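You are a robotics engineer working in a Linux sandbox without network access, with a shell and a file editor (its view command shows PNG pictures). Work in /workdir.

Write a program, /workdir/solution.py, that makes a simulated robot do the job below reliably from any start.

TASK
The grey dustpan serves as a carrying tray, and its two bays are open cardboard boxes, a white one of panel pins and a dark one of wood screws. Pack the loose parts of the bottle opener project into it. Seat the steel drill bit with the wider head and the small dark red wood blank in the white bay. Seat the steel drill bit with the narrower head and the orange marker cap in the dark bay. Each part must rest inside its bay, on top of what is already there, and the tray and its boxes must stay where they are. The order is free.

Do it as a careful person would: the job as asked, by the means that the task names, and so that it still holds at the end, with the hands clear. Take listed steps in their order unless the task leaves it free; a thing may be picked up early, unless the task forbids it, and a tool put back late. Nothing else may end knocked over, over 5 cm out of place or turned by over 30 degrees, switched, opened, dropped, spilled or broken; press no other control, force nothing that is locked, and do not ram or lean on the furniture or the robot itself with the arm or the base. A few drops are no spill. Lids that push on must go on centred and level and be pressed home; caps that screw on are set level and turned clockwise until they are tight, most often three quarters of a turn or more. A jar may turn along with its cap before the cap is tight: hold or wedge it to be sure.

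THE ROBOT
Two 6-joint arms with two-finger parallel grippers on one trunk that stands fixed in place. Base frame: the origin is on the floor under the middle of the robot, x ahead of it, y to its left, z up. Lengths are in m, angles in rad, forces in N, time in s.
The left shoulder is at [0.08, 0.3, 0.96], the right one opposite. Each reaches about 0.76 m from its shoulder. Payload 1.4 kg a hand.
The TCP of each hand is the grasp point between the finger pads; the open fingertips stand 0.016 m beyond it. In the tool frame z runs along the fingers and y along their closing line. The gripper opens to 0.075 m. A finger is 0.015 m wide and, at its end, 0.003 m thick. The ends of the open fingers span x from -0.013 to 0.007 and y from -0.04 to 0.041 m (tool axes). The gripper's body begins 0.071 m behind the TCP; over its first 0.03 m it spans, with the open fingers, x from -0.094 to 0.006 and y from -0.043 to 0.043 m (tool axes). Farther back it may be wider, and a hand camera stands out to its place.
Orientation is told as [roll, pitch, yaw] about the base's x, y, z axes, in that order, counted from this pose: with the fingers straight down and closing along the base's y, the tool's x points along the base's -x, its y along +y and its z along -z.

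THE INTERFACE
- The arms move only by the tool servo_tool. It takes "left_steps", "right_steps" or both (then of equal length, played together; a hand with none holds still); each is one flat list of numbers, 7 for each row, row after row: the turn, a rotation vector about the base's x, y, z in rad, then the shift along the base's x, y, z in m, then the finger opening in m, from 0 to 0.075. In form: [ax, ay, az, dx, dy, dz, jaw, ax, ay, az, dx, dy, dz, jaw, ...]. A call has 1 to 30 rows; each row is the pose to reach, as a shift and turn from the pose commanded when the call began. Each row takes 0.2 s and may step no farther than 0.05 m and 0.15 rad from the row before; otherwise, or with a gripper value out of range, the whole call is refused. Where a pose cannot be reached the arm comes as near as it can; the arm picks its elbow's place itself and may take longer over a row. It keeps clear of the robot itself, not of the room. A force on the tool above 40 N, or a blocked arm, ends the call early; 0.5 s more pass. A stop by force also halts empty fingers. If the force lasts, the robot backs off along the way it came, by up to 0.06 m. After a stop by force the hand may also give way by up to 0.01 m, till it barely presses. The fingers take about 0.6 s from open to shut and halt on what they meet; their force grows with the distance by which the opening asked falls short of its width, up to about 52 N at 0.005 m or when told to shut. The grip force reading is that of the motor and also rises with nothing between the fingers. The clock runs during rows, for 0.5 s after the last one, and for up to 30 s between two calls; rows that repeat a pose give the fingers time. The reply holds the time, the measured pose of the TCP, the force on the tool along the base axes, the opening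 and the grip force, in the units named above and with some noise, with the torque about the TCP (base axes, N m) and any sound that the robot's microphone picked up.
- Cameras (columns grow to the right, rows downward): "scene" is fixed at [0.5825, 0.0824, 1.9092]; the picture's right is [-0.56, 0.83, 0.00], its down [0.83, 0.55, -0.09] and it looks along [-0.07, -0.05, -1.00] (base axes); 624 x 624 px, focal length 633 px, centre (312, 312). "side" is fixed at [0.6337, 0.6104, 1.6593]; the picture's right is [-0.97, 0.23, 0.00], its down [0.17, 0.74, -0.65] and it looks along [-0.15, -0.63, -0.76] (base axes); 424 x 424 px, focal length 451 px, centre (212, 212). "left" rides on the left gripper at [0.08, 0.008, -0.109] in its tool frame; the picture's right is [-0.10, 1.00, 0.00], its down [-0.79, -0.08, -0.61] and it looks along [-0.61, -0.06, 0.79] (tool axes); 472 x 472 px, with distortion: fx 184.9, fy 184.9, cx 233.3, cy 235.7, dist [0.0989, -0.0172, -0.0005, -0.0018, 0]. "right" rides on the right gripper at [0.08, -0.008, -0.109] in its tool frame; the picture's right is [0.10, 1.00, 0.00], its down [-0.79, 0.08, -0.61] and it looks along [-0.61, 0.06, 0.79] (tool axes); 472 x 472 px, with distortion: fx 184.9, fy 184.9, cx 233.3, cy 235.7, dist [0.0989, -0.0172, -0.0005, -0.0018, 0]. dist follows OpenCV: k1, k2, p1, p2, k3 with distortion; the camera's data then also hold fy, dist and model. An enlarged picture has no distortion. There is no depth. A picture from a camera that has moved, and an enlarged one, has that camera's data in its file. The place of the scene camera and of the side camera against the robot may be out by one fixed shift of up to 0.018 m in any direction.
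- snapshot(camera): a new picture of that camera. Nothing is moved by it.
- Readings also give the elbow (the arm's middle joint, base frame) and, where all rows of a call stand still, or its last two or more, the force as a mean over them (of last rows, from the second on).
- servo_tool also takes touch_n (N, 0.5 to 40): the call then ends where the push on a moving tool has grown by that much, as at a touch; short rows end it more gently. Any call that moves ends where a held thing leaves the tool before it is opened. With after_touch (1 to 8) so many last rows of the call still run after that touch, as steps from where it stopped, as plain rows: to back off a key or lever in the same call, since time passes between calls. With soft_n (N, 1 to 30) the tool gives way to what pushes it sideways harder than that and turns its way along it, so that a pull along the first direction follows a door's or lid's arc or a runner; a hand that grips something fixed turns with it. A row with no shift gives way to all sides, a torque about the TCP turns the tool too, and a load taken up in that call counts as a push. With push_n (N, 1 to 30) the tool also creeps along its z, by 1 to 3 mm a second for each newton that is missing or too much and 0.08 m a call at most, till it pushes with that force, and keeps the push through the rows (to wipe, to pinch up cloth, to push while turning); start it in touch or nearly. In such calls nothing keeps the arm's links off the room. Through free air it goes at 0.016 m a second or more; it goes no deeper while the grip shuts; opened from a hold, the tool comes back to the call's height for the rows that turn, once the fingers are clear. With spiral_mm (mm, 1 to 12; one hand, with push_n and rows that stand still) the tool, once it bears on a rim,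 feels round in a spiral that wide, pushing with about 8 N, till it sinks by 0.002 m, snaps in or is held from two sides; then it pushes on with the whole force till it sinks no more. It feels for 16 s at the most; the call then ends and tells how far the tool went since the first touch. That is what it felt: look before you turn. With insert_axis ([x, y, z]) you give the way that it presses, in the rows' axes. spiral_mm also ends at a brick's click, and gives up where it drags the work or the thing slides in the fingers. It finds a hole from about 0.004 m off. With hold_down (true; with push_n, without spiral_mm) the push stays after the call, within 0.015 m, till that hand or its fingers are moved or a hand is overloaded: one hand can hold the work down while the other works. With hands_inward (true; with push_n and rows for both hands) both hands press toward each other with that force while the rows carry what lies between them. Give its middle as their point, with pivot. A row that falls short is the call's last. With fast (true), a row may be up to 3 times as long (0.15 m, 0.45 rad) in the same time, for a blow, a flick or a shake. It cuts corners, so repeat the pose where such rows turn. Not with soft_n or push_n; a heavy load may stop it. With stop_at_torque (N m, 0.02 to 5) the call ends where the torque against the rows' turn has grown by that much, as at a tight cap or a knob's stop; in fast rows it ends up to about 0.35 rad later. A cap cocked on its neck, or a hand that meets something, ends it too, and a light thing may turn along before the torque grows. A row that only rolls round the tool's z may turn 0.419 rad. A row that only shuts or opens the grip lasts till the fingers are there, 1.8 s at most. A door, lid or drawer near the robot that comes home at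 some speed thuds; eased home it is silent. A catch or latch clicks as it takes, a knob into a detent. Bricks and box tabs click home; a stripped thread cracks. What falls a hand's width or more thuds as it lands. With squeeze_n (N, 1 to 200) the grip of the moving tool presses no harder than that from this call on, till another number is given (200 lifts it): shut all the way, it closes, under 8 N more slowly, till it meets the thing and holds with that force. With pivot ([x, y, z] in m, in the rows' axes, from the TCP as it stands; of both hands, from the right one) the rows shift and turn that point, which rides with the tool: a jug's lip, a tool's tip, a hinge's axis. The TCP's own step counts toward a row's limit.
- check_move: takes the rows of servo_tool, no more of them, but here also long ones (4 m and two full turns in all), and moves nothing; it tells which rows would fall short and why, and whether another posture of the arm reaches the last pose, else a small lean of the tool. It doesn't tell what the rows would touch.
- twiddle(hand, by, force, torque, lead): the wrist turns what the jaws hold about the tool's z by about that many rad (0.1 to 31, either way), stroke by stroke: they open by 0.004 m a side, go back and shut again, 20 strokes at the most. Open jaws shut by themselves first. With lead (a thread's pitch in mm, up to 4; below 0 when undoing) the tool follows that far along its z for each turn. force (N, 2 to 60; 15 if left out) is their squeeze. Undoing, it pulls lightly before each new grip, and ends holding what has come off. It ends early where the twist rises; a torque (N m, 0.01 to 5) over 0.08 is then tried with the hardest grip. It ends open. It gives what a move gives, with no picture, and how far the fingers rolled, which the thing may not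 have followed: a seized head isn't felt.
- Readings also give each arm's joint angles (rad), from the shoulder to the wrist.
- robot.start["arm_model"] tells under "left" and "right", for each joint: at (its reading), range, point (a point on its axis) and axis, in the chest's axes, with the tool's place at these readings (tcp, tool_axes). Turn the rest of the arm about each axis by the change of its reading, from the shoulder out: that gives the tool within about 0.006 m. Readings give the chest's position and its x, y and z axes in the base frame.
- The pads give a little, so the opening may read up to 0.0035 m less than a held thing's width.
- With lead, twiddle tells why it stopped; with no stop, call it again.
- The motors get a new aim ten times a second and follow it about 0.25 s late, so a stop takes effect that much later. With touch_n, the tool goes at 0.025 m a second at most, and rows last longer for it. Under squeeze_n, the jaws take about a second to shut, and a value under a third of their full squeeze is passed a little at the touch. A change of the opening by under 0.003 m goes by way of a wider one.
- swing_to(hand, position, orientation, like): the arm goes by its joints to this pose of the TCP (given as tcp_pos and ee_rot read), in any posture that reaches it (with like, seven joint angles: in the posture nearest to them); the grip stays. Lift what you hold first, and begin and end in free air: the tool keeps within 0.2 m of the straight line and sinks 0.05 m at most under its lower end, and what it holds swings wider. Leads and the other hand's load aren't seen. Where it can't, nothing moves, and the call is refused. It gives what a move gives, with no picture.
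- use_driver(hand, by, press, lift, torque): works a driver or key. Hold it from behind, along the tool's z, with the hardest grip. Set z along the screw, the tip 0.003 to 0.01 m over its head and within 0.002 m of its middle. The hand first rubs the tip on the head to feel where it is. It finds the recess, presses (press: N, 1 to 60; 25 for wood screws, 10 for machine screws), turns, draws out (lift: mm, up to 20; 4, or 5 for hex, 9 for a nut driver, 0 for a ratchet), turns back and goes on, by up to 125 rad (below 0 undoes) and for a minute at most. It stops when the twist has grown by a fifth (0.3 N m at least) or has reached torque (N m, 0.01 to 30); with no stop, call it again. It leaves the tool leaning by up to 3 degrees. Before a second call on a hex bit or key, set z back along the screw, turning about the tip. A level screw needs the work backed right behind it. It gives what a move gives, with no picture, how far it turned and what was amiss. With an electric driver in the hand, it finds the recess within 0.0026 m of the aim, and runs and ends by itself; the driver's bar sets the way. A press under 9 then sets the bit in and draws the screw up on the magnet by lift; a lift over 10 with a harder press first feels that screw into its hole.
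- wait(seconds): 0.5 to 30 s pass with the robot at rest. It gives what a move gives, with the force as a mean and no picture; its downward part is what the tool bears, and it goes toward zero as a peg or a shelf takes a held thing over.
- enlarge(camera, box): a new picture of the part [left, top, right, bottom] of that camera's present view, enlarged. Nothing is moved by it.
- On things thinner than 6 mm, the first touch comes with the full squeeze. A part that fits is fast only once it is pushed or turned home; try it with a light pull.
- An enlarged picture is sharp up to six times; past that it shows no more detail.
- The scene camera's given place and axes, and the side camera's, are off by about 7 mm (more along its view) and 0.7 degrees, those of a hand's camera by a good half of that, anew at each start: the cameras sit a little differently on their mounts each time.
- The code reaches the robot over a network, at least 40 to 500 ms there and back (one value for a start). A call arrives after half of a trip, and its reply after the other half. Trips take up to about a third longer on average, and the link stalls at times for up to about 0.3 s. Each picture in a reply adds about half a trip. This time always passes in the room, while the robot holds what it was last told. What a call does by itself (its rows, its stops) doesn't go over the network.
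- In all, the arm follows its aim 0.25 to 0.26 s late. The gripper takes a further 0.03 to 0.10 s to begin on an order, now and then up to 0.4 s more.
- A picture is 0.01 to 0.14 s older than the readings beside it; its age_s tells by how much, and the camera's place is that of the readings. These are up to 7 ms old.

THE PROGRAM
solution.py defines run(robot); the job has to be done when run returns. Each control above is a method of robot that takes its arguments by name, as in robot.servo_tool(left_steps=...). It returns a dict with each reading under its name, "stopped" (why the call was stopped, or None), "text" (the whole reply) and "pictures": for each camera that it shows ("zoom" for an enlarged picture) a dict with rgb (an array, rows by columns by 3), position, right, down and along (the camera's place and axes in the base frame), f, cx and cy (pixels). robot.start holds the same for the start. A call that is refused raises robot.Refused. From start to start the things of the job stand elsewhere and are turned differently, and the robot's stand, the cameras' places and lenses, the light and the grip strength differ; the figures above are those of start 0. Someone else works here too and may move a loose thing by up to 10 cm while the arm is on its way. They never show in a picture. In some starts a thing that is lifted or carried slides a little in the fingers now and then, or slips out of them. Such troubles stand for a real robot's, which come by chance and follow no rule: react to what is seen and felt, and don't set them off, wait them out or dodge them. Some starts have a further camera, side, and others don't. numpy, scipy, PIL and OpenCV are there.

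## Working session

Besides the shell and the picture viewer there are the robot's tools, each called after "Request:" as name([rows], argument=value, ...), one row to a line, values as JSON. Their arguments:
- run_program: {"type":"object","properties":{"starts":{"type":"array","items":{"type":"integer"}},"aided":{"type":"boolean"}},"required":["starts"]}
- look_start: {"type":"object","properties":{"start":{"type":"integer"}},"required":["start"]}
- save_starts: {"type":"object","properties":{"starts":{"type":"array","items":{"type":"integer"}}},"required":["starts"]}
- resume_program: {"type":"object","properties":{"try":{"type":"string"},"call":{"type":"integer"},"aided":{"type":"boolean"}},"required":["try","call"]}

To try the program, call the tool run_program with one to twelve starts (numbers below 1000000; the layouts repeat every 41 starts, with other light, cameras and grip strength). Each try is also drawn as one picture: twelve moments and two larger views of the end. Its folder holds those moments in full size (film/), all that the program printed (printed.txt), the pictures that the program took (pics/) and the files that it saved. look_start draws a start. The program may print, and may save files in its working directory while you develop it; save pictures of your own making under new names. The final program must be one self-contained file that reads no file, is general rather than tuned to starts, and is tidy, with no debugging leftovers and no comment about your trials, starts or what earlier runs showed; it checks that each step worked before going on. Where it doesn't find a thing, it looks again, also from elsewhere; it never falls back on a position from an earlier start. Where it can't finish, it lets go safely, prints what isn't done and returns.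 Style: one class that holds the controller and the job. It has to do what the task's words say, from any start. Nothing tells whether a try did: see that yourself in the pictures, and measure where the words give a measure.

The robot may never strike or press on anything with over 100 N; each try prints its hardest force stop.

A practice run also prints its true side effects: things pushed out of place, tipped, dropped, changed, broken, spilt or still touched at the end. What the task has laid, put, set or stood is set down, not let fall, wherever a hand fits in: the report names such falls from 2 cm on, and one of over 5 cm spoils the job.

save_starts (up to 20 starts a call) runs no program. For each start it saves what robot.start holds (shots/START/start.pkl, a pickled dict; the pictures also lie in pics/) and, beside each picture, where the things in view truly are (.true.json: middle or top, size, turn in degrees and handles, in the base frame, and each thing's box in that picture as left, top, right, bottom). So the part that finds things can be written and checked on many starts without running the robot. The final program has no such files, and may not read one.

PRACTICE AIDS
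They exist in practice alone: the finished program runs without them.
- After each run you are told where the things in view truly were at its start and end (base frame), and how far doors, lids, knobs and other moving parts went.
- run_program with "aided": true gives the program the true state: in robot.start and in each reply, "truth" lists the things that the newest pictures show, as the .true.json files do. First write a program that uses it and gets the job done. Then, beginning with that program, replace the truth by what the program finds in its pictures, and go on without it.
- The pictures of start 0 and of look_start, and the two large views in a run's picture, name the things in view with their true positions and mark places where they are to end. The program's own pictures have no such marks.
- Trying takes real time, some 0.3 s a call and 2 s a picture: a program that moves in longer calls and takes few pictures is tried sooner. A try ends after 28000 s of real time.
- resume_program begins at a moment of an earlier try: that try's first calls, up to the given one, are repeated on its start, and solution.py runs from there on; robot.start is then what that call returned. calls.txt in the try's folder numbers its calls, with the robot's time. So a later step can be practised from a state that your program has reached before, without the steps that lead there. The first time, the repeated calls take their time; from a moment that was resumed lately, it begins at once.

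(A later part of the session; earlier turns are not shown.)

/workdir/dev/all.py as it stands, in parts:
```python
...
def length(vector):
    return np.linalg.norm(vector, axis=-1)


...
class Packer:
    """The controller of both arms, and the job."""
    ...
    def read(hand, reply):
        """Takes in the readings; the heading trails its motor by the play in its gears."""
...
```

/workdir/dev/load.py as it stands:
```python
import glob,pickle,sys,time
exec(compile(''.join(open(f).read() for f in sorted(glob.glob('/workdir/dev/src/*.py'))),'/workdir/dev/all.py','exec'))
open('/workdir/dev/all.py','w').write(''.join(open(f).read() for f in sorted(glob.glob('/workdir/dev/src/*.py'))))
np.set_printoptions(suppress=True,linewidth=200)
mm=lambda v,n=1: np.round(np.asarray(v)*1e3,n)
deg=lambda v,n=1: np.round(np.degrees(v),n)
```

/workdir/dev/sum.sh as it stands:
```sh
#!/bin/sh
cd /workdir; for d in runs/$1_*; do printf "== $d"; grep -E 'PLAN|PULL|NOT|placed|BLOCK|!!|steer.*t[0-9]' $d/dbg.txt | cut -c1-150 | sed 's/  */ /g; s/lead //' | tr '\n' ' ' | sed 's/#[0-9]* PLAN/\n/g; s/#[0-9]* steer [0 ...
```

Request:
run_program(starts=[43,45,49,52,53,54,57,58], aided=true)

```text
start 43: the program ran to its end; ended at 270 s after 204 calls; force stops 0; side effects: none; picture: runs/016_start43/film.png
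truly, at the start (base frame, m): 35 mm Forstner bit middle [0.538, 0.208, 0.912], turned -90.0 degrees; box of panel pins middle [0.57, 0.05, 0.93], turned -90.0 degrees; red hardwood blank middle [0.507, 0.314, 0.91], turned 59.0 degrees; 20 mm Forstner bit middle [0.583, -0.181, 0.908], turned -90.0 degrees; box of wood screws middle [0.57, -0.063, 0.93], turned -90.0 degrees; orange marker cap middle [0.471, -0.206, 0.906], turned 0.0 degrees; black marker cap middle [0.532, -0.374, 0.907], turned -167.0 degrees; black marker middle [0.546, -0.432, 0.906], turned -167.0 degrees; wax tin middle [0.582, 0.45, 0.916], turned -90.0 degrees; wax tin lid middle [0.582, 0.45, 0.931], turned -90.0 degrees; top tool unit drawer middle [0.659, -0.31, 0.779], slid to 0.0 (shut 0.0, open 0.475); dustpan middle [0.532, -0.001, 0.932], turned 0.0 degrees; right finish cupboard door middle [0.461, 0.171, 0.511], turned to 0.0 degrees (shut 0.0, open 108.0); second tool unit drawer middle [0.659, -0.31, 0.635], slid to 0.0 (shut 0.0, open 0.475)
truly, at the end (base frame, m): 35 mm Forstner bit middle [0.582, 0.046, 0.919], turned -159.0 degrees; box of panel pins middle [0.57, 0.05, 0.93], turned -90.0 degrees; red hardwood blank middle [0.573, 0.029, 0.927], turned -88.0 degrees; 20 mm Forstner bit middle [0.594, -0.059, 0.915], turned -15.0 degrees; box of wood screws middle [0.57, -0.063, 0.93], turned -90.0 degrees; orange marker cap middle [0.58, -0.054, 0.913], turned 1.0 degrees; black marker cap middle [0.532, -0.374, 0.907], turned -167.0 degrees; black marker middle [0.546, -0.432, 0.906], turned -167.0 degrees; wax tin lid middle [0.582, 0.45, 0.931], turned -90.0 degrees; wax tin middle [0.582, 0.45, 0.916], turned -90.0 degrees; cotton rag middle [0.595, 0.658,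 0.901], its own corners [[0.482, 0.747, 0.901], [0.504, 0.551, 0.901], [0.701, 0.572, 0.901], [0.679, 0.768, 0.901]], 100% lying open
truly, parts that move: top tool unit drawer slides from 0 (shut) to 475 (open) mm: 0 at the start, 0 to 0 on the way, 0 at the end; right finish cupboard door turns from 0 (shut) to 108 (open) degrees: 0 at the start, 0 to 0 on the way, 0 at the end; second tool unit drawer slides from 0 (shut) to 475 (open) mm: 0 at the start, 0 to 0 on the way, 0 at the end

start 45: the program ran to its end; ended at 252 s after 215 calls; force stops 0; side effects: none; picture: runs/016_start45/film.png
truly, at the start (base frame, m): 35 mm Forstner bit middle [0.588, 0.158, 0.912], turned -90.0 degrees; box of panel pins middle [0.62, 0.0, 0.93], turned -90.0 degrees; red hardwood blank middle [0.583, 0.267, 0.91], turned 76.0 degrees; 20 mm Forstner bit middle [0.633, -0.231, 0.908], turned -90.0 degrees; box of wood screws middle [0.62, -0.113, 0.93], turned -90.0 degrees; orange marker cap middle [0.521, -0.256, 0.906], turned 0.0 degrees; black marker cap middle [0.582, -0.424, 0.907], turned -167.0 degrees; wax tin middle [0.632, 0.4, 0.916], turned -90.0 degrees; wax tin lid middle [0.632, 0.4, 0.931], turned -90.0 degrees; black marker middle [0.596, -0.482, 0.906], turned -167.0 degrees; dustpan middle [0.582, -0.051, 0.932], turned 0.0 degrees; top tool unit drawer middle [0.709, -0.36, 0.779], slid to 0.0 (shut 0.0, open 0.475); cotton rag middle [0.645, 0.608, 0.901], its own corners [[0.532, 0.697, 0.901], [0.554, 0.501, 0.901], [0.751, 0.522, 0.901], [0.729, 0.718, 0.901]], 100% lying open; second tool unit drawer middle [0.709, -0.36, 0.635], slid to 0.0 (shut 0.0, open 0.475); left finish cupboard door middle [0.511, 0.459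, 0.511], turned to 0.0 degrees (shut 0.0, open 108.0); right finish cupboard door middle [0.511, 0.121, 0.511], turned to 0.0 degrees (shut 0.0, open 108.0)
truly, at the end (base frame, m): 35 mm Forstner bit middle [0.638, -0.008, 0.919], turned -122.0 degrees; box of panel pins middle [0.621, -0.001, 0.93], turned -90.0 degrees; red hardwood blank middle [0.603, 0.001, 0.918], turned 95.0 degrees; 20 mm Forstner bit middle [0.637, -0.11, 0.915], turned -1.0 degrees; box of wood screws middle [0.62, -0.114, 0.93], turned -90.0 degrees; orange marker cap middle [0.623, -0.111, 0.913], turned 3.0 degrees; black marker cap middle [0.582, -0.424, 0.907], turned -167.0 degrees; black marker middle [0.596, -0.482, 0.906], turned -167.0 degrees; wax tin lid middle [0.632, 0.4, 0.931], turned -90.0 degrees; wax tin middle [0.632, 0.4, 0.916], turned -90.0 degrees; cotton rag middle [0.645, 0.608, 0.901], its own corners [[0.532, 0.697, 0.901], [0.554, 0.501, 0.901], [0.751, 0.522, 0.901], [0.729, 0.718, 0.901]], 100% lying open
truly, parts that move: top tool unit drawer slides from 0 (shut) to 475 (open) mm: 0 at the start, 0 to 0 on the way, 0 at the end; second tool unit drawer slides from 0 (shut) to 475 (open) mm: 0 at the start, 0 to 0 on the way, 0 at the end; left finish cupboard door turns from 0 (shut) to 108 (open) degrees: 0 at the start, 0 to 0 on the way, 0 at the end; right finish cupboard door turns from 0 (shut) to 108 (open) degrees: 0 at the start, 0 to 0 on the way, 0 at the end

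start 49: the program ran to its end; ended at 259 s after 227 calls; force stops 0; side effects: none; picture: runs/016_start49/film.png
truly, at the start (base frame, m): 35 mm Forstner bit middle [0.488, 0.258, 0.912], turned -90.0 degrees; box of panel pins middle [0.52, 0.1, 0.93], turned -90.0 degrees; red hardwood blank middle [0.662, 0.23, 0.91], turned 90.0 degrees; 20 mm Forstner bit middle [0.533, -0.131, 0.908], turned -90.0 degrees; box of wood screws middle [0.52, -0.013, 0.93], turned -90.0 degrees; orange marker cap middle [0.421, -0.156, 0.906], turned 0.0 degrees; black marker cap middle [0.482, -0.324, 0.907], turned -167.0 degrees; black marker middle [0.496, -0.382, 0.906], turned -167.0 degrees; wax tin middle [0.532, 0.5, 0.916], turned -90.0 degrees; wax tin lid middle [0.532, 0.5, 0.931], turned -90.0 degrees; top tool unit drawer middle [0.609, -0.26, 0.779], slid to 0.0 (shut 0.0, open 0.475); dustpan middle [0.482, 0.049, 0.932], turned 0.0 degrees; second tool unit drawer middle [0.609, -0.26, 0.635], slid to 0.0 (shut 0.0, open 0.475); right finish cupboard door middle [0.411, 0.221, 0.511], turned to 0.0 degrees (shut 0.0, open 108.0)
truly, at the end (base frame, m): 35 mm Forstner bit middle [0.539, 0.095, 0.919], turned -23.0 degrees; box of panel pins middle [0.52, 0.1, 0.93], turned -90.0 degrees; red hardwood blank middle [0.506, 0.108, 0.918], turned 99.0 degrees; 20 mm Forstner bit middle [0.525, -0.006, 0.915], turned 153.0 degrees; box of wood screws middle [0.52, -0.013, 0.93], turned -90.0 degrees; orange marker cap middle [0.545, 0.002, 0.913], turned -180.0 degrees; black marker cap middle [0.482, -0.324, 0.907], turned -167.0 degrees; black marker middle [0.496, -0.382, 0.906], turned -167.0 degrees; wax tin lid middle [0.532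, 0.5, 0.931], turned -90.0 degrees; wax tin middle [0.532, 0.5, 0.916], turned -90.0 degrees; top tool unit drawer middle [0.609, -0.26, 0.779], slid to 0.0 (shut 0.0, open 0.475); dustpan middle [0.482, 0.049, 0.932], turned 0.0 degrees; cotton rag middle [0.545, 0.708, 0.901], its own corners [[0.432, 0.797, 0.901], [0.454, 0.601, 0.901], [0.651, 0.622, 0.901], [0.629, 0.818, 0.901]], 100% lying open
truly, parts that move: top tool unit drawer slides from 0 (shut) to 475 (open) mm: 0 at the start, 0 to 0 on the way, 0 at the end; second tool unit drawer slides from 0 (shut) to 475 (open) mm: 0 at the start, 0 to 0 on the way, 0 at the end; right finish cupboard door turns from 0 (shut) to 108 (open) degrees: 0 at the start, 0 to 0 on the way, 0 at the end

start 52: the program ran to its end; ended at 319 s after 226 calls; force stops 0; side effects: none; picture: runs/016_start52/film.png
truly, at the start (base frame, m): 35 mm Forstner bit middle [0.588, 0.158, 0.912], turned -90.0 degrees; box of panel pins middle [0.62, 0.0, 0.93], turned -90.0 degrees; red hardwood blank middle [0.607, 0.264, 0.91], turned 62.0 degrees; 20 mm Forstner bit middle [0.633, -0.231, 0.908], turned -90.0 degrees; box of wood screws middle [0.62, -0.113, 0.93], turned -90.0 degrees; orange marker cap middle [0.521, -0.256, 0.906], turned 0.0 degrees; black marker cap middle [0.582, -0.424, 0.907], turned -167.0 degrees; wax tin middle [0.632, 0.4, 0.916], turned -90.0 degrees; wax tin lid middle [0.632, 0.4, 0.931], turned -90.0 degrees; black marker middle [0.596, -0.482, 0.906], turned -167.0 degrees; dustpan middle [0.582, -0.051, 0.932], turned 0.0 degrees; top tool unit drawer middle [0.709, -0.36, 0.779], slid to 0.0 (shut 0.0, open 0.475); cotton rag middle [0.645, 0.608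, 0.901], its own corners [[0.532, 0.697, 0.901], [0.554, 0.501, 0.901], [0.751, 0.522, 0.901], [0.729, 0.718, 0.901]], 100% lying open; second tool unit drawer middle [0.709, -0.36, 0.635], slid to 0.0 (shut 0.0, open 0.475); left finish cupboard door middle [0.511, 0.459, 0.511], turned to 0.0 degrees (shut 0.0, open 108.0); right finish cupboard door middle [0.511, 0.121, 0.511], turned to 0.0 degrees (shut 0.0, open 108.0)
truly, at the end (base frame, m): 35 mm Forstner bit middle [0.642, -0.009, 0.919], turned -42.0 degrees; box of panel pins middle [0.622, -0.001, 0.93], turned -89.0 degrees; red hardwood blank middle [0.634, -0.02, 0.93], turned -96.0 degrees; 20 mm Forstner bit middle [0.644, -0.107, 0.915], turned -1.0 degrees; box of wood screws middle [0.62, -0.113, 0.93], turned -90.0 degrees; orange marker cap middle [0.631, -0.11, 0.915], turned 2.0 degrees; black marker cap middle [0.582, -0.424, 0.907], turned -167.0 degrees; black marker middle [0.596, -0.482, 0.906], turned -167.0 degrees; wax tin lid middle [0.632, 0.4, 0.931], turned -90.0 degrees; wax tin middle [0.632, 0.4, 0.916], turned -90.0 degrees
truly, parts that move: top tool unit drawer slides from 0 (shut) to 475 (open) mm: 0 at the start, 0 to 0 on the way, 0 at the end; second tool unit drawer slides from 0 (shut) to 475 (open) mm: 0 at the start, 0 to 0 on the way, 0 at the end; left finish cupboard door turns from 0 (shut) to 108 (open) degrees: 0 at the start, 0 to 0 on the way, 0 at the end; right finish cupboard door turns from 0 (shut) to 108 (open) degrees: 0 at the start, 0 to 0 on the way, 0 at the end

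start 53: the program ran to its end; ended at 267 s after 217 calls; force stops 0; side effects: none; picture: runs/016_start53/film.png
truly, at the start (base frame, m): 35 mm Forstner bit middle [0.588, 0.108, 0.912], turned -90.0 degrees; box of panel pins middle [0.62, -0.05, 0.93], turned -90.0 degrees; red hardwood blank middle [0.726, 0.238, 0.91], turned 179.0 degrees; 20 mm Forstner bit middle [0.633, -0.281, 0.908], turned -90.0 degrees; box of wood screws middle [0.62, -0.163, 0.93], turned -90.0 degrees; orange marker cap middle [0.521, -0.306, 0.906], turned 0.0 degrees; wax tin middle [0.632, 0.35, 0.916], turned -90.0 degrees; wax tin lid middle [0.632, 0.35, 0.931], turned -90.0 degrees; black marker cap middle [0.582, -0.474, 0.907], turned -167.0 degrees; dustpan middle [0.582, -0.101, 0.932], turned 0.0 degrees; black marker middle [0.596, -0.532, 0.906], turned -167.0 degrees; top tool unit drawer middle [0.709, -0.41, 0.779], slid to 0.0 (shut 0.0, open 0.475); cotton rag middle [0.645, 0.558, 0.901], its own corners [[0.532, 0.647, 0.901], [0.554, 0.451, 0.901], [0.751, 0.472, 0.901], [0.729, 0.668, 0.901]], 100% lying open; left finish cupboard door middle [0.511, 0.409, 0.511], turned to 0.0 degrees (shut 0.0, open 108.0); second tool unit drawer middle [0.709, -0.41, 0.635], slid to 0.0 (shut 0.0, open 0.475); battery charger middle [0.842, -0.32, 0.92], turned -90.0 degrees
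truly, at the end (base frame, m): 35 mm Forstner bit middle [0.628, -0.058, 0.919], turned -137.0 degrees; box of panel pins middle [0.62, -0.05, 0.93], turned -90.0 degrees; red hardwood blank middle [0.636, -0.047, 0.942], turned 90.0 degrees; 20 mm Forstner bit middle [0.62, -0.16, 0.914], turned 161.0 degrees; box of wood screws middle [0.62, -0.163, 0.93], turned -90.0 degrees; orange marker cap middle [0.638, -0.159, 0.913], turned -8.0 degrees; black marker cap middle [0.582, -0.474, 0.907], turned -167.0 degrees; wax tin lid middle [0.632, 0.35, 0.931], turned -90.0 degrees; wax tin middle [0.632, 0.35, 0.916], turned -90.0 degrees; black marker middle [0.596, -0.532, 0.906], turned -167.0 degrees; cotton rag middle [0.645, 0.558, 0.901], its own corners [[0.532, 0.647, 0.901], [0.554, 0.451, 0.901], [0.751, 0.472, 0.901], [0.729, 0.668, 0.901]], 100% lying open; dustpan middle [0.582, -0.101, 0.932], turned 0.0 degrees
truly, parts that move: top tool unit drawer slides from 0 (shut) to 475 (open) mm: 0 at the start, 0 to 0 on the way, 0 at the end; left finish cupboard door turns from 0 (shut) to 108 (open) degrees: 0 at the start, 0 to 0 on the way, 0 at the end; second tool unit drawer slides from 0 (shut) to 475 (open) mm: 0 at the start, 0 to 0 on the way, 0 at the end; right finish cupboard door turns from 0 (shut) to 108 (open) degrees: 0 at the start, 0 to 0 on the way, 0 at the end

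start 54: the program ran to its end; ended at 268 s after 209 calls; force stops 0; side effects: none; picture: runs/016_start54/film.png
truly, at the start (base frame, m): 35 mm Forstner bit middle [0.538, 0.208, 0.912], turned -90.0 degrees; box of panel pins middle [0.57, 0.05, 0.93], turned -90.0 degrees; red hardwood blank middle [0.704, 0.174, 0.91], turned 176.0 degrees; 20 mm Forstner bit middle [0.583, -0.181, 0.908], turned -90.0 degrees; box of wood screws middle [0.57, -0.063, 0.93], turned -90.0 degrees; orange marker cap middle [0.471, -0.206, 0.906], turned 0.0 degrees; black marker cap middle [0.532, -0.374, 0.907], turned -167.0 degrees; black marker middle [0.546, -0.432, 0.906], turned -167.0 degrees; wax tin middle [0.582, 0.45, 0.916], turned -90.0 degrees; wax tin lid middle [0.582, 0.45, 0.931], turned -90.0 degrees; top tool unit drawer middle [0.659, -0.31, 0.779], slid to 0.0 (shut 0.0, open 0.475); dustpan middle [0.532, -0.001, 0.932], turned 0.0 degrees; right finish cupboard door middle [0.461, 0.171, 0.511], turned to 0.0 degrees (shut 0.0, open 108.0); second tool unit drawer middle [0.659, -0.31, 0.635], slid to 0.0 (shut 0.0, open 0.475)
truly, at the end (base frame, m): 35 mm Forstner bit middle [0.587, 0.043, 0.919], turned -40.0 degrees; box of panel pins middle [0.568, 0.05, 0.93], turned -89.0 degrees; red hardwood blank middle [0.561, 0.04, 0.918], turned 111.0 degrees; 20 mm Forstner bit middle [0.567, -0.069, 0.914], turned -159.0 degrees; box of wood screws middle [0.57, -0.063, 0.93], turned -90.0 degrees; orange marker cap middle [0.584, -0.056, 0.913], turned 9.0 degrees; black marker cap middle [0.532, -0.374, 0.907], turned -167.0 degrees; black marker middle [0.546, -0.432, 0.906], turned -167.0 degrees; wax tin lid middle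 [0.582, 0.45, 0.931], turned -90.0 degrees; wax tin middle [0.582, 0.45, 0.916], turned -90.0 degrees; cotton rag middle [0.595, 0.658, 0.901], its own corners [[0.482, 0.747, 0.901], [0.504, 0.551, 0.901], [0.701, 0.572, 0.901], [0.679, 0.768, 0.901]], 100% lying open; top tool unit drawer middle [0.659, -0.31, 0.779], slid to 0.0 (shut 0.0, open 0.475)
truly, parts that move: top tool unit drawer slides from 0 (shut) to 475 (open) mm: 0 at the start, 0 to 0 on the way, 0 at the end; right finish cupboard door turns from 0 (shut) to 108 (open) degrees: 0 at the start, 0 to 0 on the way, 0 at the end; second tool unit drawer slides from 0 (shut) to 475 (open) mm: 0 at the start, 0 to 0 on the way, 0 at the end

start 57: the program ran to its end; ended at 305 s after 214 calls; force stops 0; side effects: none; picture: runs/016_start57/film.png
truly, at the start (base frame, m): 35 mm Forstner bit middle [0.588, 0.158, 0.912], turned -90.0 degrees; box of panel pins middle [0.62, 0.0, 0.93], turned -90.0 degrees; red hardwood blank middle [0.684, 0.258, 0.91], turned 111.0 degrees; 20 mm Forstner bit middle [0.633, -0.231, 0.908], turned -90.0 degrees; box of wood screws middle [0.62, -0.113, 0.93], turned -90.0 degrees; orange marker cap middle [0.521, -0.256, 0.906], turned 0.0 degrees; black marker cap middle [0.582, -0.424, 0.907], turned -167.0 degrees; wax tin middle [0.632, 0.4, 0.916], turned -90.0 degrees; wax tin lid middle [0.632, 0.4, 0.931], turned -90.0 degrees; black marker middle [0.596, -0.482, 0.906], turned -167.0 degrees; top tool unit drawer middle [0.709, -0.36, 0.779], slid to 0.0 (shut 0.0, open 0.475); dustpan middle [0.582, -0.051, 0.932], turned 0.0 degrees; cotton rag middle [0.645, 0.608, 0.901], its own corners [[0.532, 0.697, 0.901],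 [0.554, 0.501, 0.901], [0.751, 0.522, 0.901], [0.729, 0.718, 0.901]], 100% lying open; second tool unit drawer middle [0.709, -0.36, 0.635], slid to 0.0 (shut 0.0, open 0.475); left finish cupboard door middle [0.511, 0.459, 0.511], turned to 0.0 degrees (shut 0.0, open 108.0); right finish cupboard door middle [0.511, 0.121, 0.511], turned to 0.0 degrees (shut 0.0, open 108.0)
truly, at the end (base frame, m): 35 mm Forstner bit middle [0.636, -0.004, 0.919], turned -24.0 degrees; box of panel pins middle [0.621, 0.001, 0.93], turned -91.0 degrees; red hardwood blank middle [0.602, 0.011, 0.918], turned 92.0 degrees; 20 mm Forstner bit middle [0.618, -0.121, 0.915], turned -162.0 degrees; box of wood screws middle [0.62, -0.113, 0.93], turned -90.0 degrees; orange marker cap middle [0.635, -0.112, 0.913], turned 11.0 degrees; black marker cap middle [0.582, -0.424, 0.907], turned -167.0 degrees; black marker middle [0.596, -0.482, 0.906], turned -167.0 degrees; wax tin lid middle [0.632, 0.4, 0.931], turned -90.0 degrees; wax tin middle [0.632, 0.4, 0.916], turned -90.0 degrees; cotton rag middle [0.645, 0.608, 0.901], its own corners [[0.532, 0.697, 0.901], [0.554, 0.501, 0.901], [0.751, 0.522, 0.901], [0.729, 0.718, 0.901]], 100% lying open
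truly, parts that move: top tool unit drawer slides from 0 (shut) to 475 (open) mm: 0 at the start, 0 to 0 on the way, 0 at the end; second tool unit drawer slides from 0 (shut) to 475 (open) mm: 0 at the start, 0 to 0 on the way, 0 at the end; left finish cupboard door turns from 0 (shut) to 108 (open) degrees: 0 at the start, 0 to 0 on the way, 0 at the end; right finish cupboard door turns from 0 (shut) to 108 (open) degrees: 0 at the start, 0 to 0 on the way, 0 at the end

start 58: the program ran to its end; ended at 254 s after 206 calls; force stops 0; side effects: none; picture: runs/016_start58/film.png
truly, at the start (base frame, m): 35 mm Forstner bit middle [0.538, 0.108, 0.912], turned -90.0 degrees; box of panel pins middle [0.57, -0.05, 0.93], turned -90.0 degrees; red hardwood blank middle [0.697, 0.139, 0.91], turned -112.0 degrees; 20 mm Forstner bit middle [0.583, -0.281, 0.908], turned -90.0 degrees; box of wood screws middle [0.57, -0.163, 0.93], turned -90.0 degrees; orange marker cap middle [0.471, -0.306, 0.906], turned 0.0 degrees; wax tin middle [0.582, 0.35, 0.916], turned -90.0 degrees; wax tin lid middle [0.582, 0.35, 0.931], turned -90.0 degrees; black marker cap middle [0.532, -0.474, 0.907], turned -167.0 degrees; dustpan middle [0.532, -0.101, 0.932], turned 0.0 degrees; black marker middle [0.546, -0.532, 0.906], turned -167.0 degrees; top tool unit drawer middle [0.659, -0.41, 0.779], slid to 0.0 (shut 0.0, open 0.475); cotton rag middle [0.595, 0.558, 0.901], its own corners [[0.482, 0.647, 0.901], [0.504, 0.451, 0.901], [0.701, 0.472, 0.901], [0.679, 0.668, 0.901]], 100% lying open; left finish cupboard door middle [0.461, 0.409, 0.511], turned to 0.0 degrees (shut 0.0, open 108.0); second tool unit drawer middle [0.659, -0.41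, 0.635], slid to 0.0 (shut 0.0, open 0.475)
truly, at the end (base frame, m): 35 mm Forstner bit middle [0.588, -0.057, 0.919], turned -1.0 degrees; box of panel pins middle [0.571, -0.05, 0.93], turned -90.0 degrees; red hardwood blank middle [0.554, -0.055, 0.918], turned -84.0 degrees; 20 mm Forstner bit middle [0.571, -0.168, 0.915], turned -160.0 degrees; box of wood screws middle [0.57, -0.163, 0.93], turned -90.0 degrees; orange marker cap middle [0.596, -0.164, 0.915], turned -180.0 degrees; black marker cap middle [0.532, -0.474, 0.907], turned -167.0 degrees; wax tin lid middle [0.582, 0.35, 0.931], turned -90.0 degrees; wax tin middle [0.582, 0.35, 0.916], turned -90.0 degrees; black marker middle [0.546, -0.532, 0.906], turned -167.0 degrees; cotton rag middle [0.595, 0.558, 0.901], its own corners [[0.482, 0.647, 0.901], [0.504, 0.451, 0.901], [0.701, 0.472, 0.901], [0.679, 0.668, 0.901]], 100% lying open; dustpan middle [0.532, -0.101, 0.932], turned 0.0 degrees; top tool unit drawer middle [0.659, -0.41, 0.779], slid to 0.0 (shut 0.0, open 0.475)
truly, parts that move: top tool unit drawer slides from 0 (shut) to 475 (open) mm: 0 at the start, 0 to 0 on the way, 0 at the end; left finish cupboard door turns from 0 (shut) to 108 (open) degrees: 0 at the start, 0 to 0 on the way, 0 at the end; second tool unit drawer slides from 0 (shut) to 475 (open) mm: 0 at the start, 0 to 0 on the way, 0 at the end; right finish cupboard door turns from 0 (shut) to 108 (open) degrees: 0 at the start, 0 to 0 on the way, 0 at the end
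```

```bash
cd /workdir; dev/sum.sh 016 | cut -c1-260; cat > dev/t24.py <<'EOF'
# in-hand slides and moved things, from the truth
from load import *
NM=['35 mm Forstner bit','red hardwood blank','20 mm Forstner bit','orange marker cap']
F=lambda v:'['+' '.join('%.0f'%x for x in np.ravel(v))+']'
for f in sorted(glob.glob(f'../runs/{sys.argv[1]}_*/rec.pkl')):
    D=pickle.load(open(f,'rb')); P=Packer(Record(start=D['start'])); last={}; out=''
    for k,(n,kw,r) in enumerate(D['calls'],1):
        if n!='servo_tool': continue
        h=P.hands['right_steps' in kw]; jaw=kw[h.name+'_steps'][-1]; P.read(h,r)
        for t in r.get('truth') or []:
            if 'centre' not in t: continue
            c=np.array(t['centre']); held=jaw==0 and h.width>.005 and length(c-h.pos)<.045 and t['name'] in NM; g=(c-h.pos)@h.rot
            if t['name'] in last:
                c0,g0,held0=last[t['name']]
                if held0 and jaw==0:
                    if length(g-g0)>.0045 and length(c-c0)>.001: out+=' #%d %s slid%s'%(k,t['name'][:5],F(mm(g-g0)))
                elif not held0 and not held and length(c-c0)>.012 and length(c-h.pos)>.07: out+=' #%d %s MOVED%s'%(k,t['name'][:8],F(mm(c-c0)))
            last[t['name']]=c,g,held
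    print(f[8:-8],out)
EOF
cd dev; python t24.py '01[456]'
```

```text
== runs/016_start43
 wide [-32 158 912]t99 l 0 1 4 tilt [30] [-6 -10 -18] [11 -27 -32]  [8 8 989]t108  [9 -2 940]t110 #80 placed [12 -4 919]t99 
 wood [-63 264 910]t0 l 0 0 5 tilt [16] [-12 -5 -8] [-5 10 -23]  [8 -12 983]t28  [7 -13 942]t23 #118 placed [3 -20 927]t29 
 narr [13 -118 908]t94 r 0 1 5 tilt [36] [6 -8 -18] [173 -30 30]  [8 -3 990]t115  [6 8 933]t118 #162 placed [24 4 915]t94 
 mark [-99 -143 906]t90 r 0 0 2 tilt [16] [9 -11 -23] [181 -16 23]  [10 10 974]t78  [10 11 933]t76 #201 placed [10 9 913]t90 
== runs/016_start45
 wide [-32 158 912]t99 l 0 1 9 tilt [30] [-4 -6 -5] [15 -25 -48]  [8 1 988]t106  [6 -7 947]t109 #82 placed [17 -7 919]t99 
 wood [-38 267 910]t0 l 1 4 7 tilt [40] [1 -6 -2] [174 8 14]  [7 -6 984]t19  [7 -5 953]t17 #121 placed [-18 2 918]t90 
 narr [13 -117 908]t94 r 0 1 6 tilt [36] [6 -11 -16] [176 -30 36]  [12 -2 986]t118  [12 8 939]t119 #166 placed [18 4 915]t94 
 mark [-99 -142 906]t90 r 0 1 4 tilt [12] [7 -10 -14] [2 11 -30]  [11 8 973]t80  [12 5 939]t79 #212 placed [3 3 913]t90 
== runs/016_start49
 wide [-32 158 912]t99 l 0 1 4 tilt [30] [-7 -5 -17] [13 -31 -27]  [2 1 989]t94  [5 -6 936]t98 #84 placed [18 -6 919]t99 
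 wood [142 130 910]t0 l 1 4 5 tilt [44] [4 -7 -6] [178 16 -6]  [8 6 985]t15  [8 6 949]t18 #130 placed [-14 8 918]t90 
 narr [13 -118 908]t94 r 0 1 5 tilt [36] [6 -5 -19] [167 -30 27]  [9 -6 992]t114  [7 9 933]t119 #183 placed [6 7 915]t94 
 mark [-99 -143 906]t90 r 0 0 2 tilt [4] [11 -7 -23] [4 3 -16]  [10 9 972]t90  [8 11 933]t88 #224 placed [25 15 913]t90 
== runs/016_start52
 wide [-32 158 912]t99 l 0 1 9 tilt [30] [-4 -6 -6] [14 -24 -48]  [12 -4 985]t109  [13 -9 943]t112 #82 placed [19 -8 919]t99 
 wood [-14 265 910]t0 l 0 2 8 tilt [52] [-2 -6 -3] [179 19 41]  [8 -6 985]t48  [6 -6 949]t45 #130 placed [12 -19 930]t33 
 narr [13 -118 908]t94 r 0 1 7 tilt [36] [5 -8 -14] [177 -29 36]  [12 -1 988]t118  [13 9 935]t120 #175 placed [24 6 915]t94 
 mark [-99 -143 906]t90 r 0 1 4 tilt [12] [6 -10 -14] [181 -11 31]  [12 7 974]t81  [12 6 940]t80 #223 placed [11 3 915]t90 
== runs/016_start53
 wide [-32 158 912]t99 l 0 1 10 tilt [30] [-4 2 -2] [-11 -22 -47]  [-2 8 985]t107  [-1 0 953]t108 #74 placed [9 -8 919]t99 
 wood [106 288 910]t0 l 0 2 8 tilt [52] [4 -5 -1] [176 16 43]  [8 7 987]t50  [8 6 956]t48 #115 placed [16 3 942]t59 
 narr [13 -118 908]t94 r 0 1 5 tilt [36] [5 -4 -18] [165 -31 29]  [7 -7 988]t116  [5 4 935]t119 #162 placed [0 3 915]t94 
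 mark [-99 -143 906]t90 r 0 0 2 tilt [4] [7 -11 -21] [182 -6 24]  [12 4 970]t85  [12 4 931]t84 #214 placed [18 4 913]t90 
== runs/016_start54
 wide [-32 158 912]t99 l 0 1 4 tilt [30] [-7 -6 -18] [14 -28 -31]  [10 -1 990]t110  [10 -9 931]t113 #74 placed [19 -7 919]t99 
 wood [136 124 910]t0 l 0 2 5 tilt [52] [-9 -2 -9] [17 -14 -10]  [5 -8 984]t14  [5 -9 946]t15 #115 placed [-7 -10 918]t90 
 narr [13 -118 908]t94 r 0 1 5 tilt [24] [-4 -4 -18] [16 -32 -25]  [5 6 986]t118  [3 -6 933]t118 #162 placed [-3 -6 915]t94 
 mark [-99 -143 906]t90 r 0 0 2 tilt [4] [0 -10 -21] [3 8 -22]  [10 6 970]t88  [11 5 932]t86 #206 placed [14 7 913]t90 
== runs/016_start57
 wide [-32 158 912]t99 l 0 1 8 tilt [30] [-5 -6 -6] [15 -23 -48]  [6 6 983]t108  [7 -3 947]t110 #85 placed [18 -4 919]t99 
 wood [63 258 910]t0 l 1 4 7 tilt [48] [7 -8 -2] [176 7 8]  [5 8 978]t12  [4 9 953]t11 #126 placed [-19 10 918]t90 
 narr [13 -118 908]t94 r 0 1 5 tilt [32] [-5 -2 -15] [18 -28 -31]  [9 4 990]t118  [7 -11 936]t118 #171 placed [-2 -8 915]t94 
 mark [-99 -143 906]t90 r 0 0 3 tilt [4] [5 -10 -16] [183 -4 28]  [12 -1 977]t86  [12 0 942]t85 #211 placed [15 1 913]t90 
== runs/016_start58
 wide [-32 158 912]t99 l 0 1 9 tilt [30] [-5 -6 -6] [14 -26 -47]  [3 6 988]t105  [5 -4 950]t107 #82 placed [16 -7 919]t99 
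 wood [126 189 910]t0 l 1 5 7 tilt [52] [-7 -6 -2] [173 6 3]  [4 -2 977]t7  [3 -3 956]t7 #122 placed [-17 -5 918]t90 
 narr [13 -118 908]t94 r 0 1 5 tilt [20] [-6 -1 -19] [11 -30 -15]  [8 7 991]t117  [4 -6 935]t119 #164 placed [3 -5 915]t94 
 mark [-99 -143 906]t90 r 0 0 2 tilt [4] [1 -5 -22] [181 -5 14]  [9 -1 973]t87  [9 -1 936]t86 #203 placed [26 -1 915]t90 
014_start0  #52 35 mm slid[0 -6 1] #89 red h slid[1 -7 2]
014_start1  #54 35 mm slid[-1 -7 1] #69 35 mm Fo MOVED[10 -1 -23] #121 20 mm slid[-3 6 -0] #159 orang slid[-3 -5 4] #171 orange m MOVED[-25 1 -11]
014_start3  #99 35 mm slid[-4 2 -4]
014_start7  #98 red h slid[-2 -1 -5] #129 20 mm slid[2 -4 -1] #169 orang slid[-6 2 -7]
015_start10  #54 35 mm slid[1 -10 8] #57 35 mm slid[9 1 -4] #99 red h slid[-5 -8 1] #102 red h slid[8 4 -4] #110 35 mm slid[-6 -5 -8] #111 35 mm slid[-8 -1 -10]
015_start15  #177 orang slid[-2 1 -6]
015_start19  #56 35 mm slid[-3 4 -5] #147 orang slid[-1 2 -5]
015_start5  #173 orang slid[-3 -1 7]
015_start6  #55 35 mm slid[-2 -13 4] #58 35 mm slid[5 -0 1] #97 red h slid[4 2 -4]
015_start9  #59 35 mm slid[1 3 -4] #62 35 mm slid[-7 -1 1]
016_start43  #98 red h slid[6 -1 -5] #138 20 mm slid[-6 0 -1]
016_start45  #186 orang slid[-3 1 -4]
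016_start49  #61 35 mm slid[-7 -2 1] #110 red h slid[5 0 6] #115 red h slid[-4 -6 -3] #125 35 mm slid[-6 5 -8] #157 20 mm slid[3 10 -2] #162 20 mm slid[6 -1 0] #208 orang slid[-6 0 1]
016_start52  #53 35 mm slid[-3 5 -5] #106 red h slid[-10 -0 7] #149 20 mm slid[-5 -4 -1] #198 orang slid[2 2 -8]
016_start53  #53 35 mm slid[-5 -7 1] #58 35 mm slid[5 -2 0] #93 red h slid[-1 -10 -2] #134 20 mm slid[-8 11 0] #139 20 mm slid[8 -1 -0] #185 orang slid[1 -5 4] #190 orang slid[-6 0 1]
016_start54 
016_start57  #62 35 mm slid[1 6 -4] #67 35 mm slid[-4 -1 2] #109 red h slid[1 -5 -0] #146 20 mm slid[-4 1 -2]
016_start58  #61 35 mm slid[2 8 -6] #66 35 mm slid[-6 0 2] #104 red h slid[1 4 2] #109 red h slid[-1 -5 -1]
```

```bash
cd /workdir; cat > dev/show2.py <<'EOF'
# pictures taken while a part is held, a row per part
import pickle,sys,cv2,numpy as np,glob
D=pickle.load(open(glob.glob(f'/workdir/runs/*{sys.argv[1]}/rec.pkl')[0],'rb')); sz=int(sys.argv[2]); rows=[]; held=False
for k,(n,kw,r) in enumerate(D['calls'],1):
    if n=='servo_tool':
        j=list(kw.values())[0][-1]==0
        if j and not held: rows.append([])
        held=j
    elif held and n=='enlarge':
        im=r['pictures']['zoom']['rgb'][...,::-1]
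        if kw['camera'] in('left','right'): im=im[40:340,86:386]
        im=cv2.resize(im,(sz,sz),interpolation=cv2.INTER_AREA); cv2.putText(im,str(k),(4,16),0,.5,(0,255,0)); rows[-1].append(im)
n=max(map(len,rows)); cv2.imwrite('/workdir/dev/t.png',np.vstack([np.hstack(r+[im*0]*(n-len(r))) for r in rows]))
EOF
python dev/show2.py 016_start49 220
```

```text
(no output)
```

View /workdir/dev/t.png

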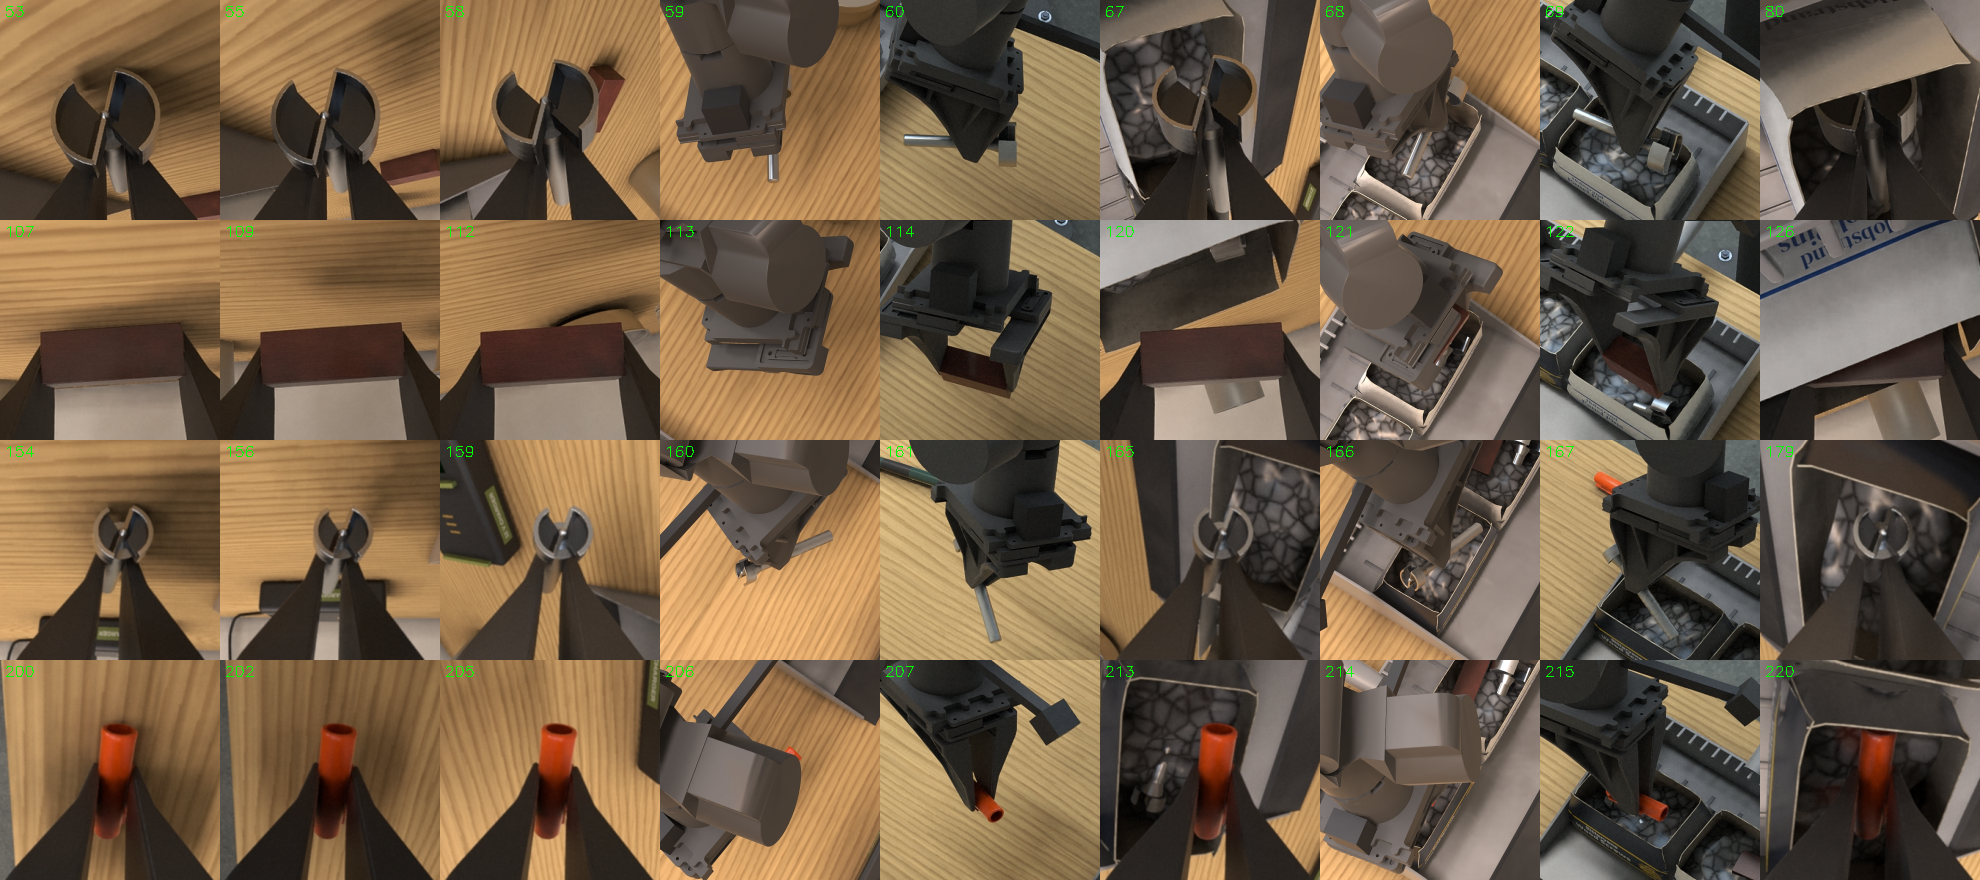

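```bash
cd /workdir; cat > dev/show3.py <<'EOF'
import pickle,sys,cv2,numpy as np,glob
ims=[]
for tag in sys.argv[3:]:
    tag,_,k=tag.partition(':')
    D=pickle.load(open(glob.glob(f'/workdir/runs/*{tag}/rec.pkl')[0],'rb')); sz=int(sys.argv[2])
    r=D['calls'][int(k)-1][2] if k else [c[2] for c in D['calls'] if c[0]=='enlarge' and c[1]['camera']=='scene'][-1]
    im=cv2.resize(r['pictures']['zoom']['rgb'][30:-30,30:-30,::-1],(sz,sz),interpolation=cv2.INTER_AREA); cv2.putText(im,tag,(4,16),0,.5,(0,255,0)); ims.append(im)
n=int(sys.argv[1])
while len(ims)%n: ims.append(ims[0]*0)
cv2.imwrite('/workdir/dev/t.png',np.vstack([np.hstack(ims[i:i+n]) for i in range(0,len(ims),n)]))
EOF
python dev/show3.py 3 500 016_start43 016_start45 016_start52 016_start53 016_start57 015_start10:78
```

```text
Traceback (most recent call last):
  File "/workdir/dev/show3.py", line 7, in <module>
    im=cv2.resize(r['pictures']['zoom']['rgb'][30:-30,30:-30,::-1],(sz,sz),interpolation=cv2.INTER_AREA); cv2.putText(im,tag,(4,16),0,.5,(0,255,0)); ims.append(im)
                  ~~~~~~~~~~~~~^^^^^^^^
KeyError: 'zoom'
```

View /workdir/dev/t.png

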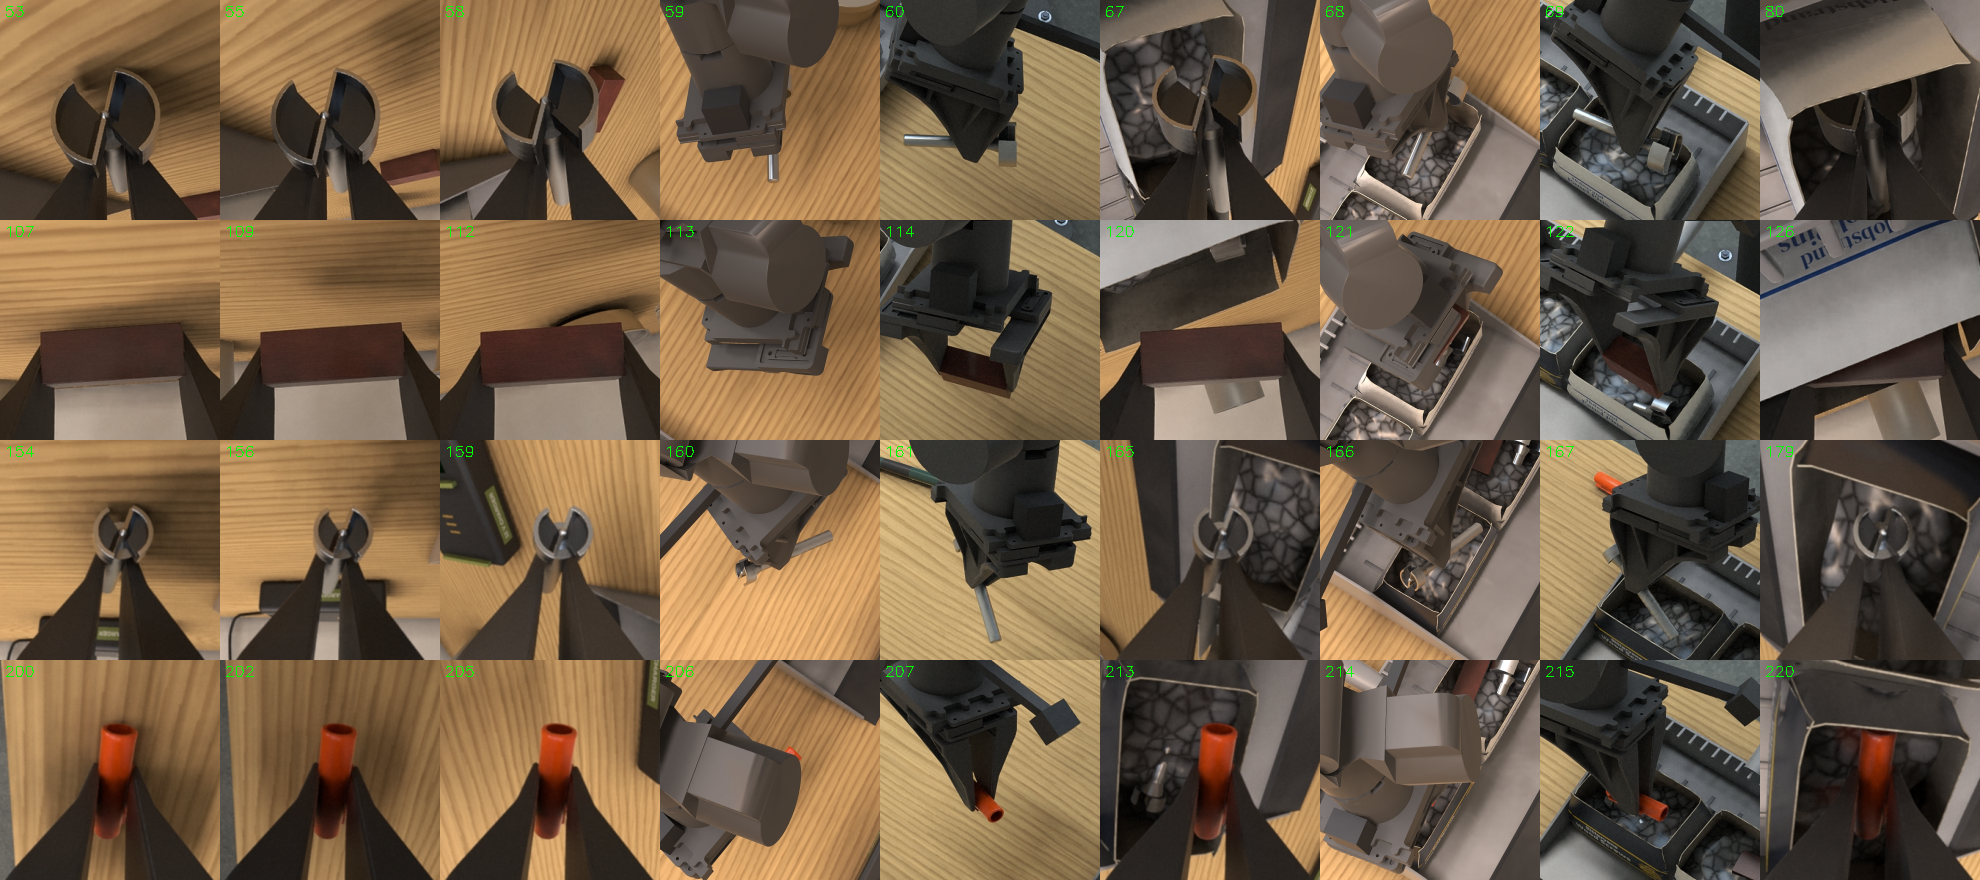

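```bash
cd /workdir; rm -f dev/t.png; python dev/show3.py 3 450 016_start43 016_start45 016_start52 016_start53 016_start57 015_start10:79
```

```text
(no output)
```

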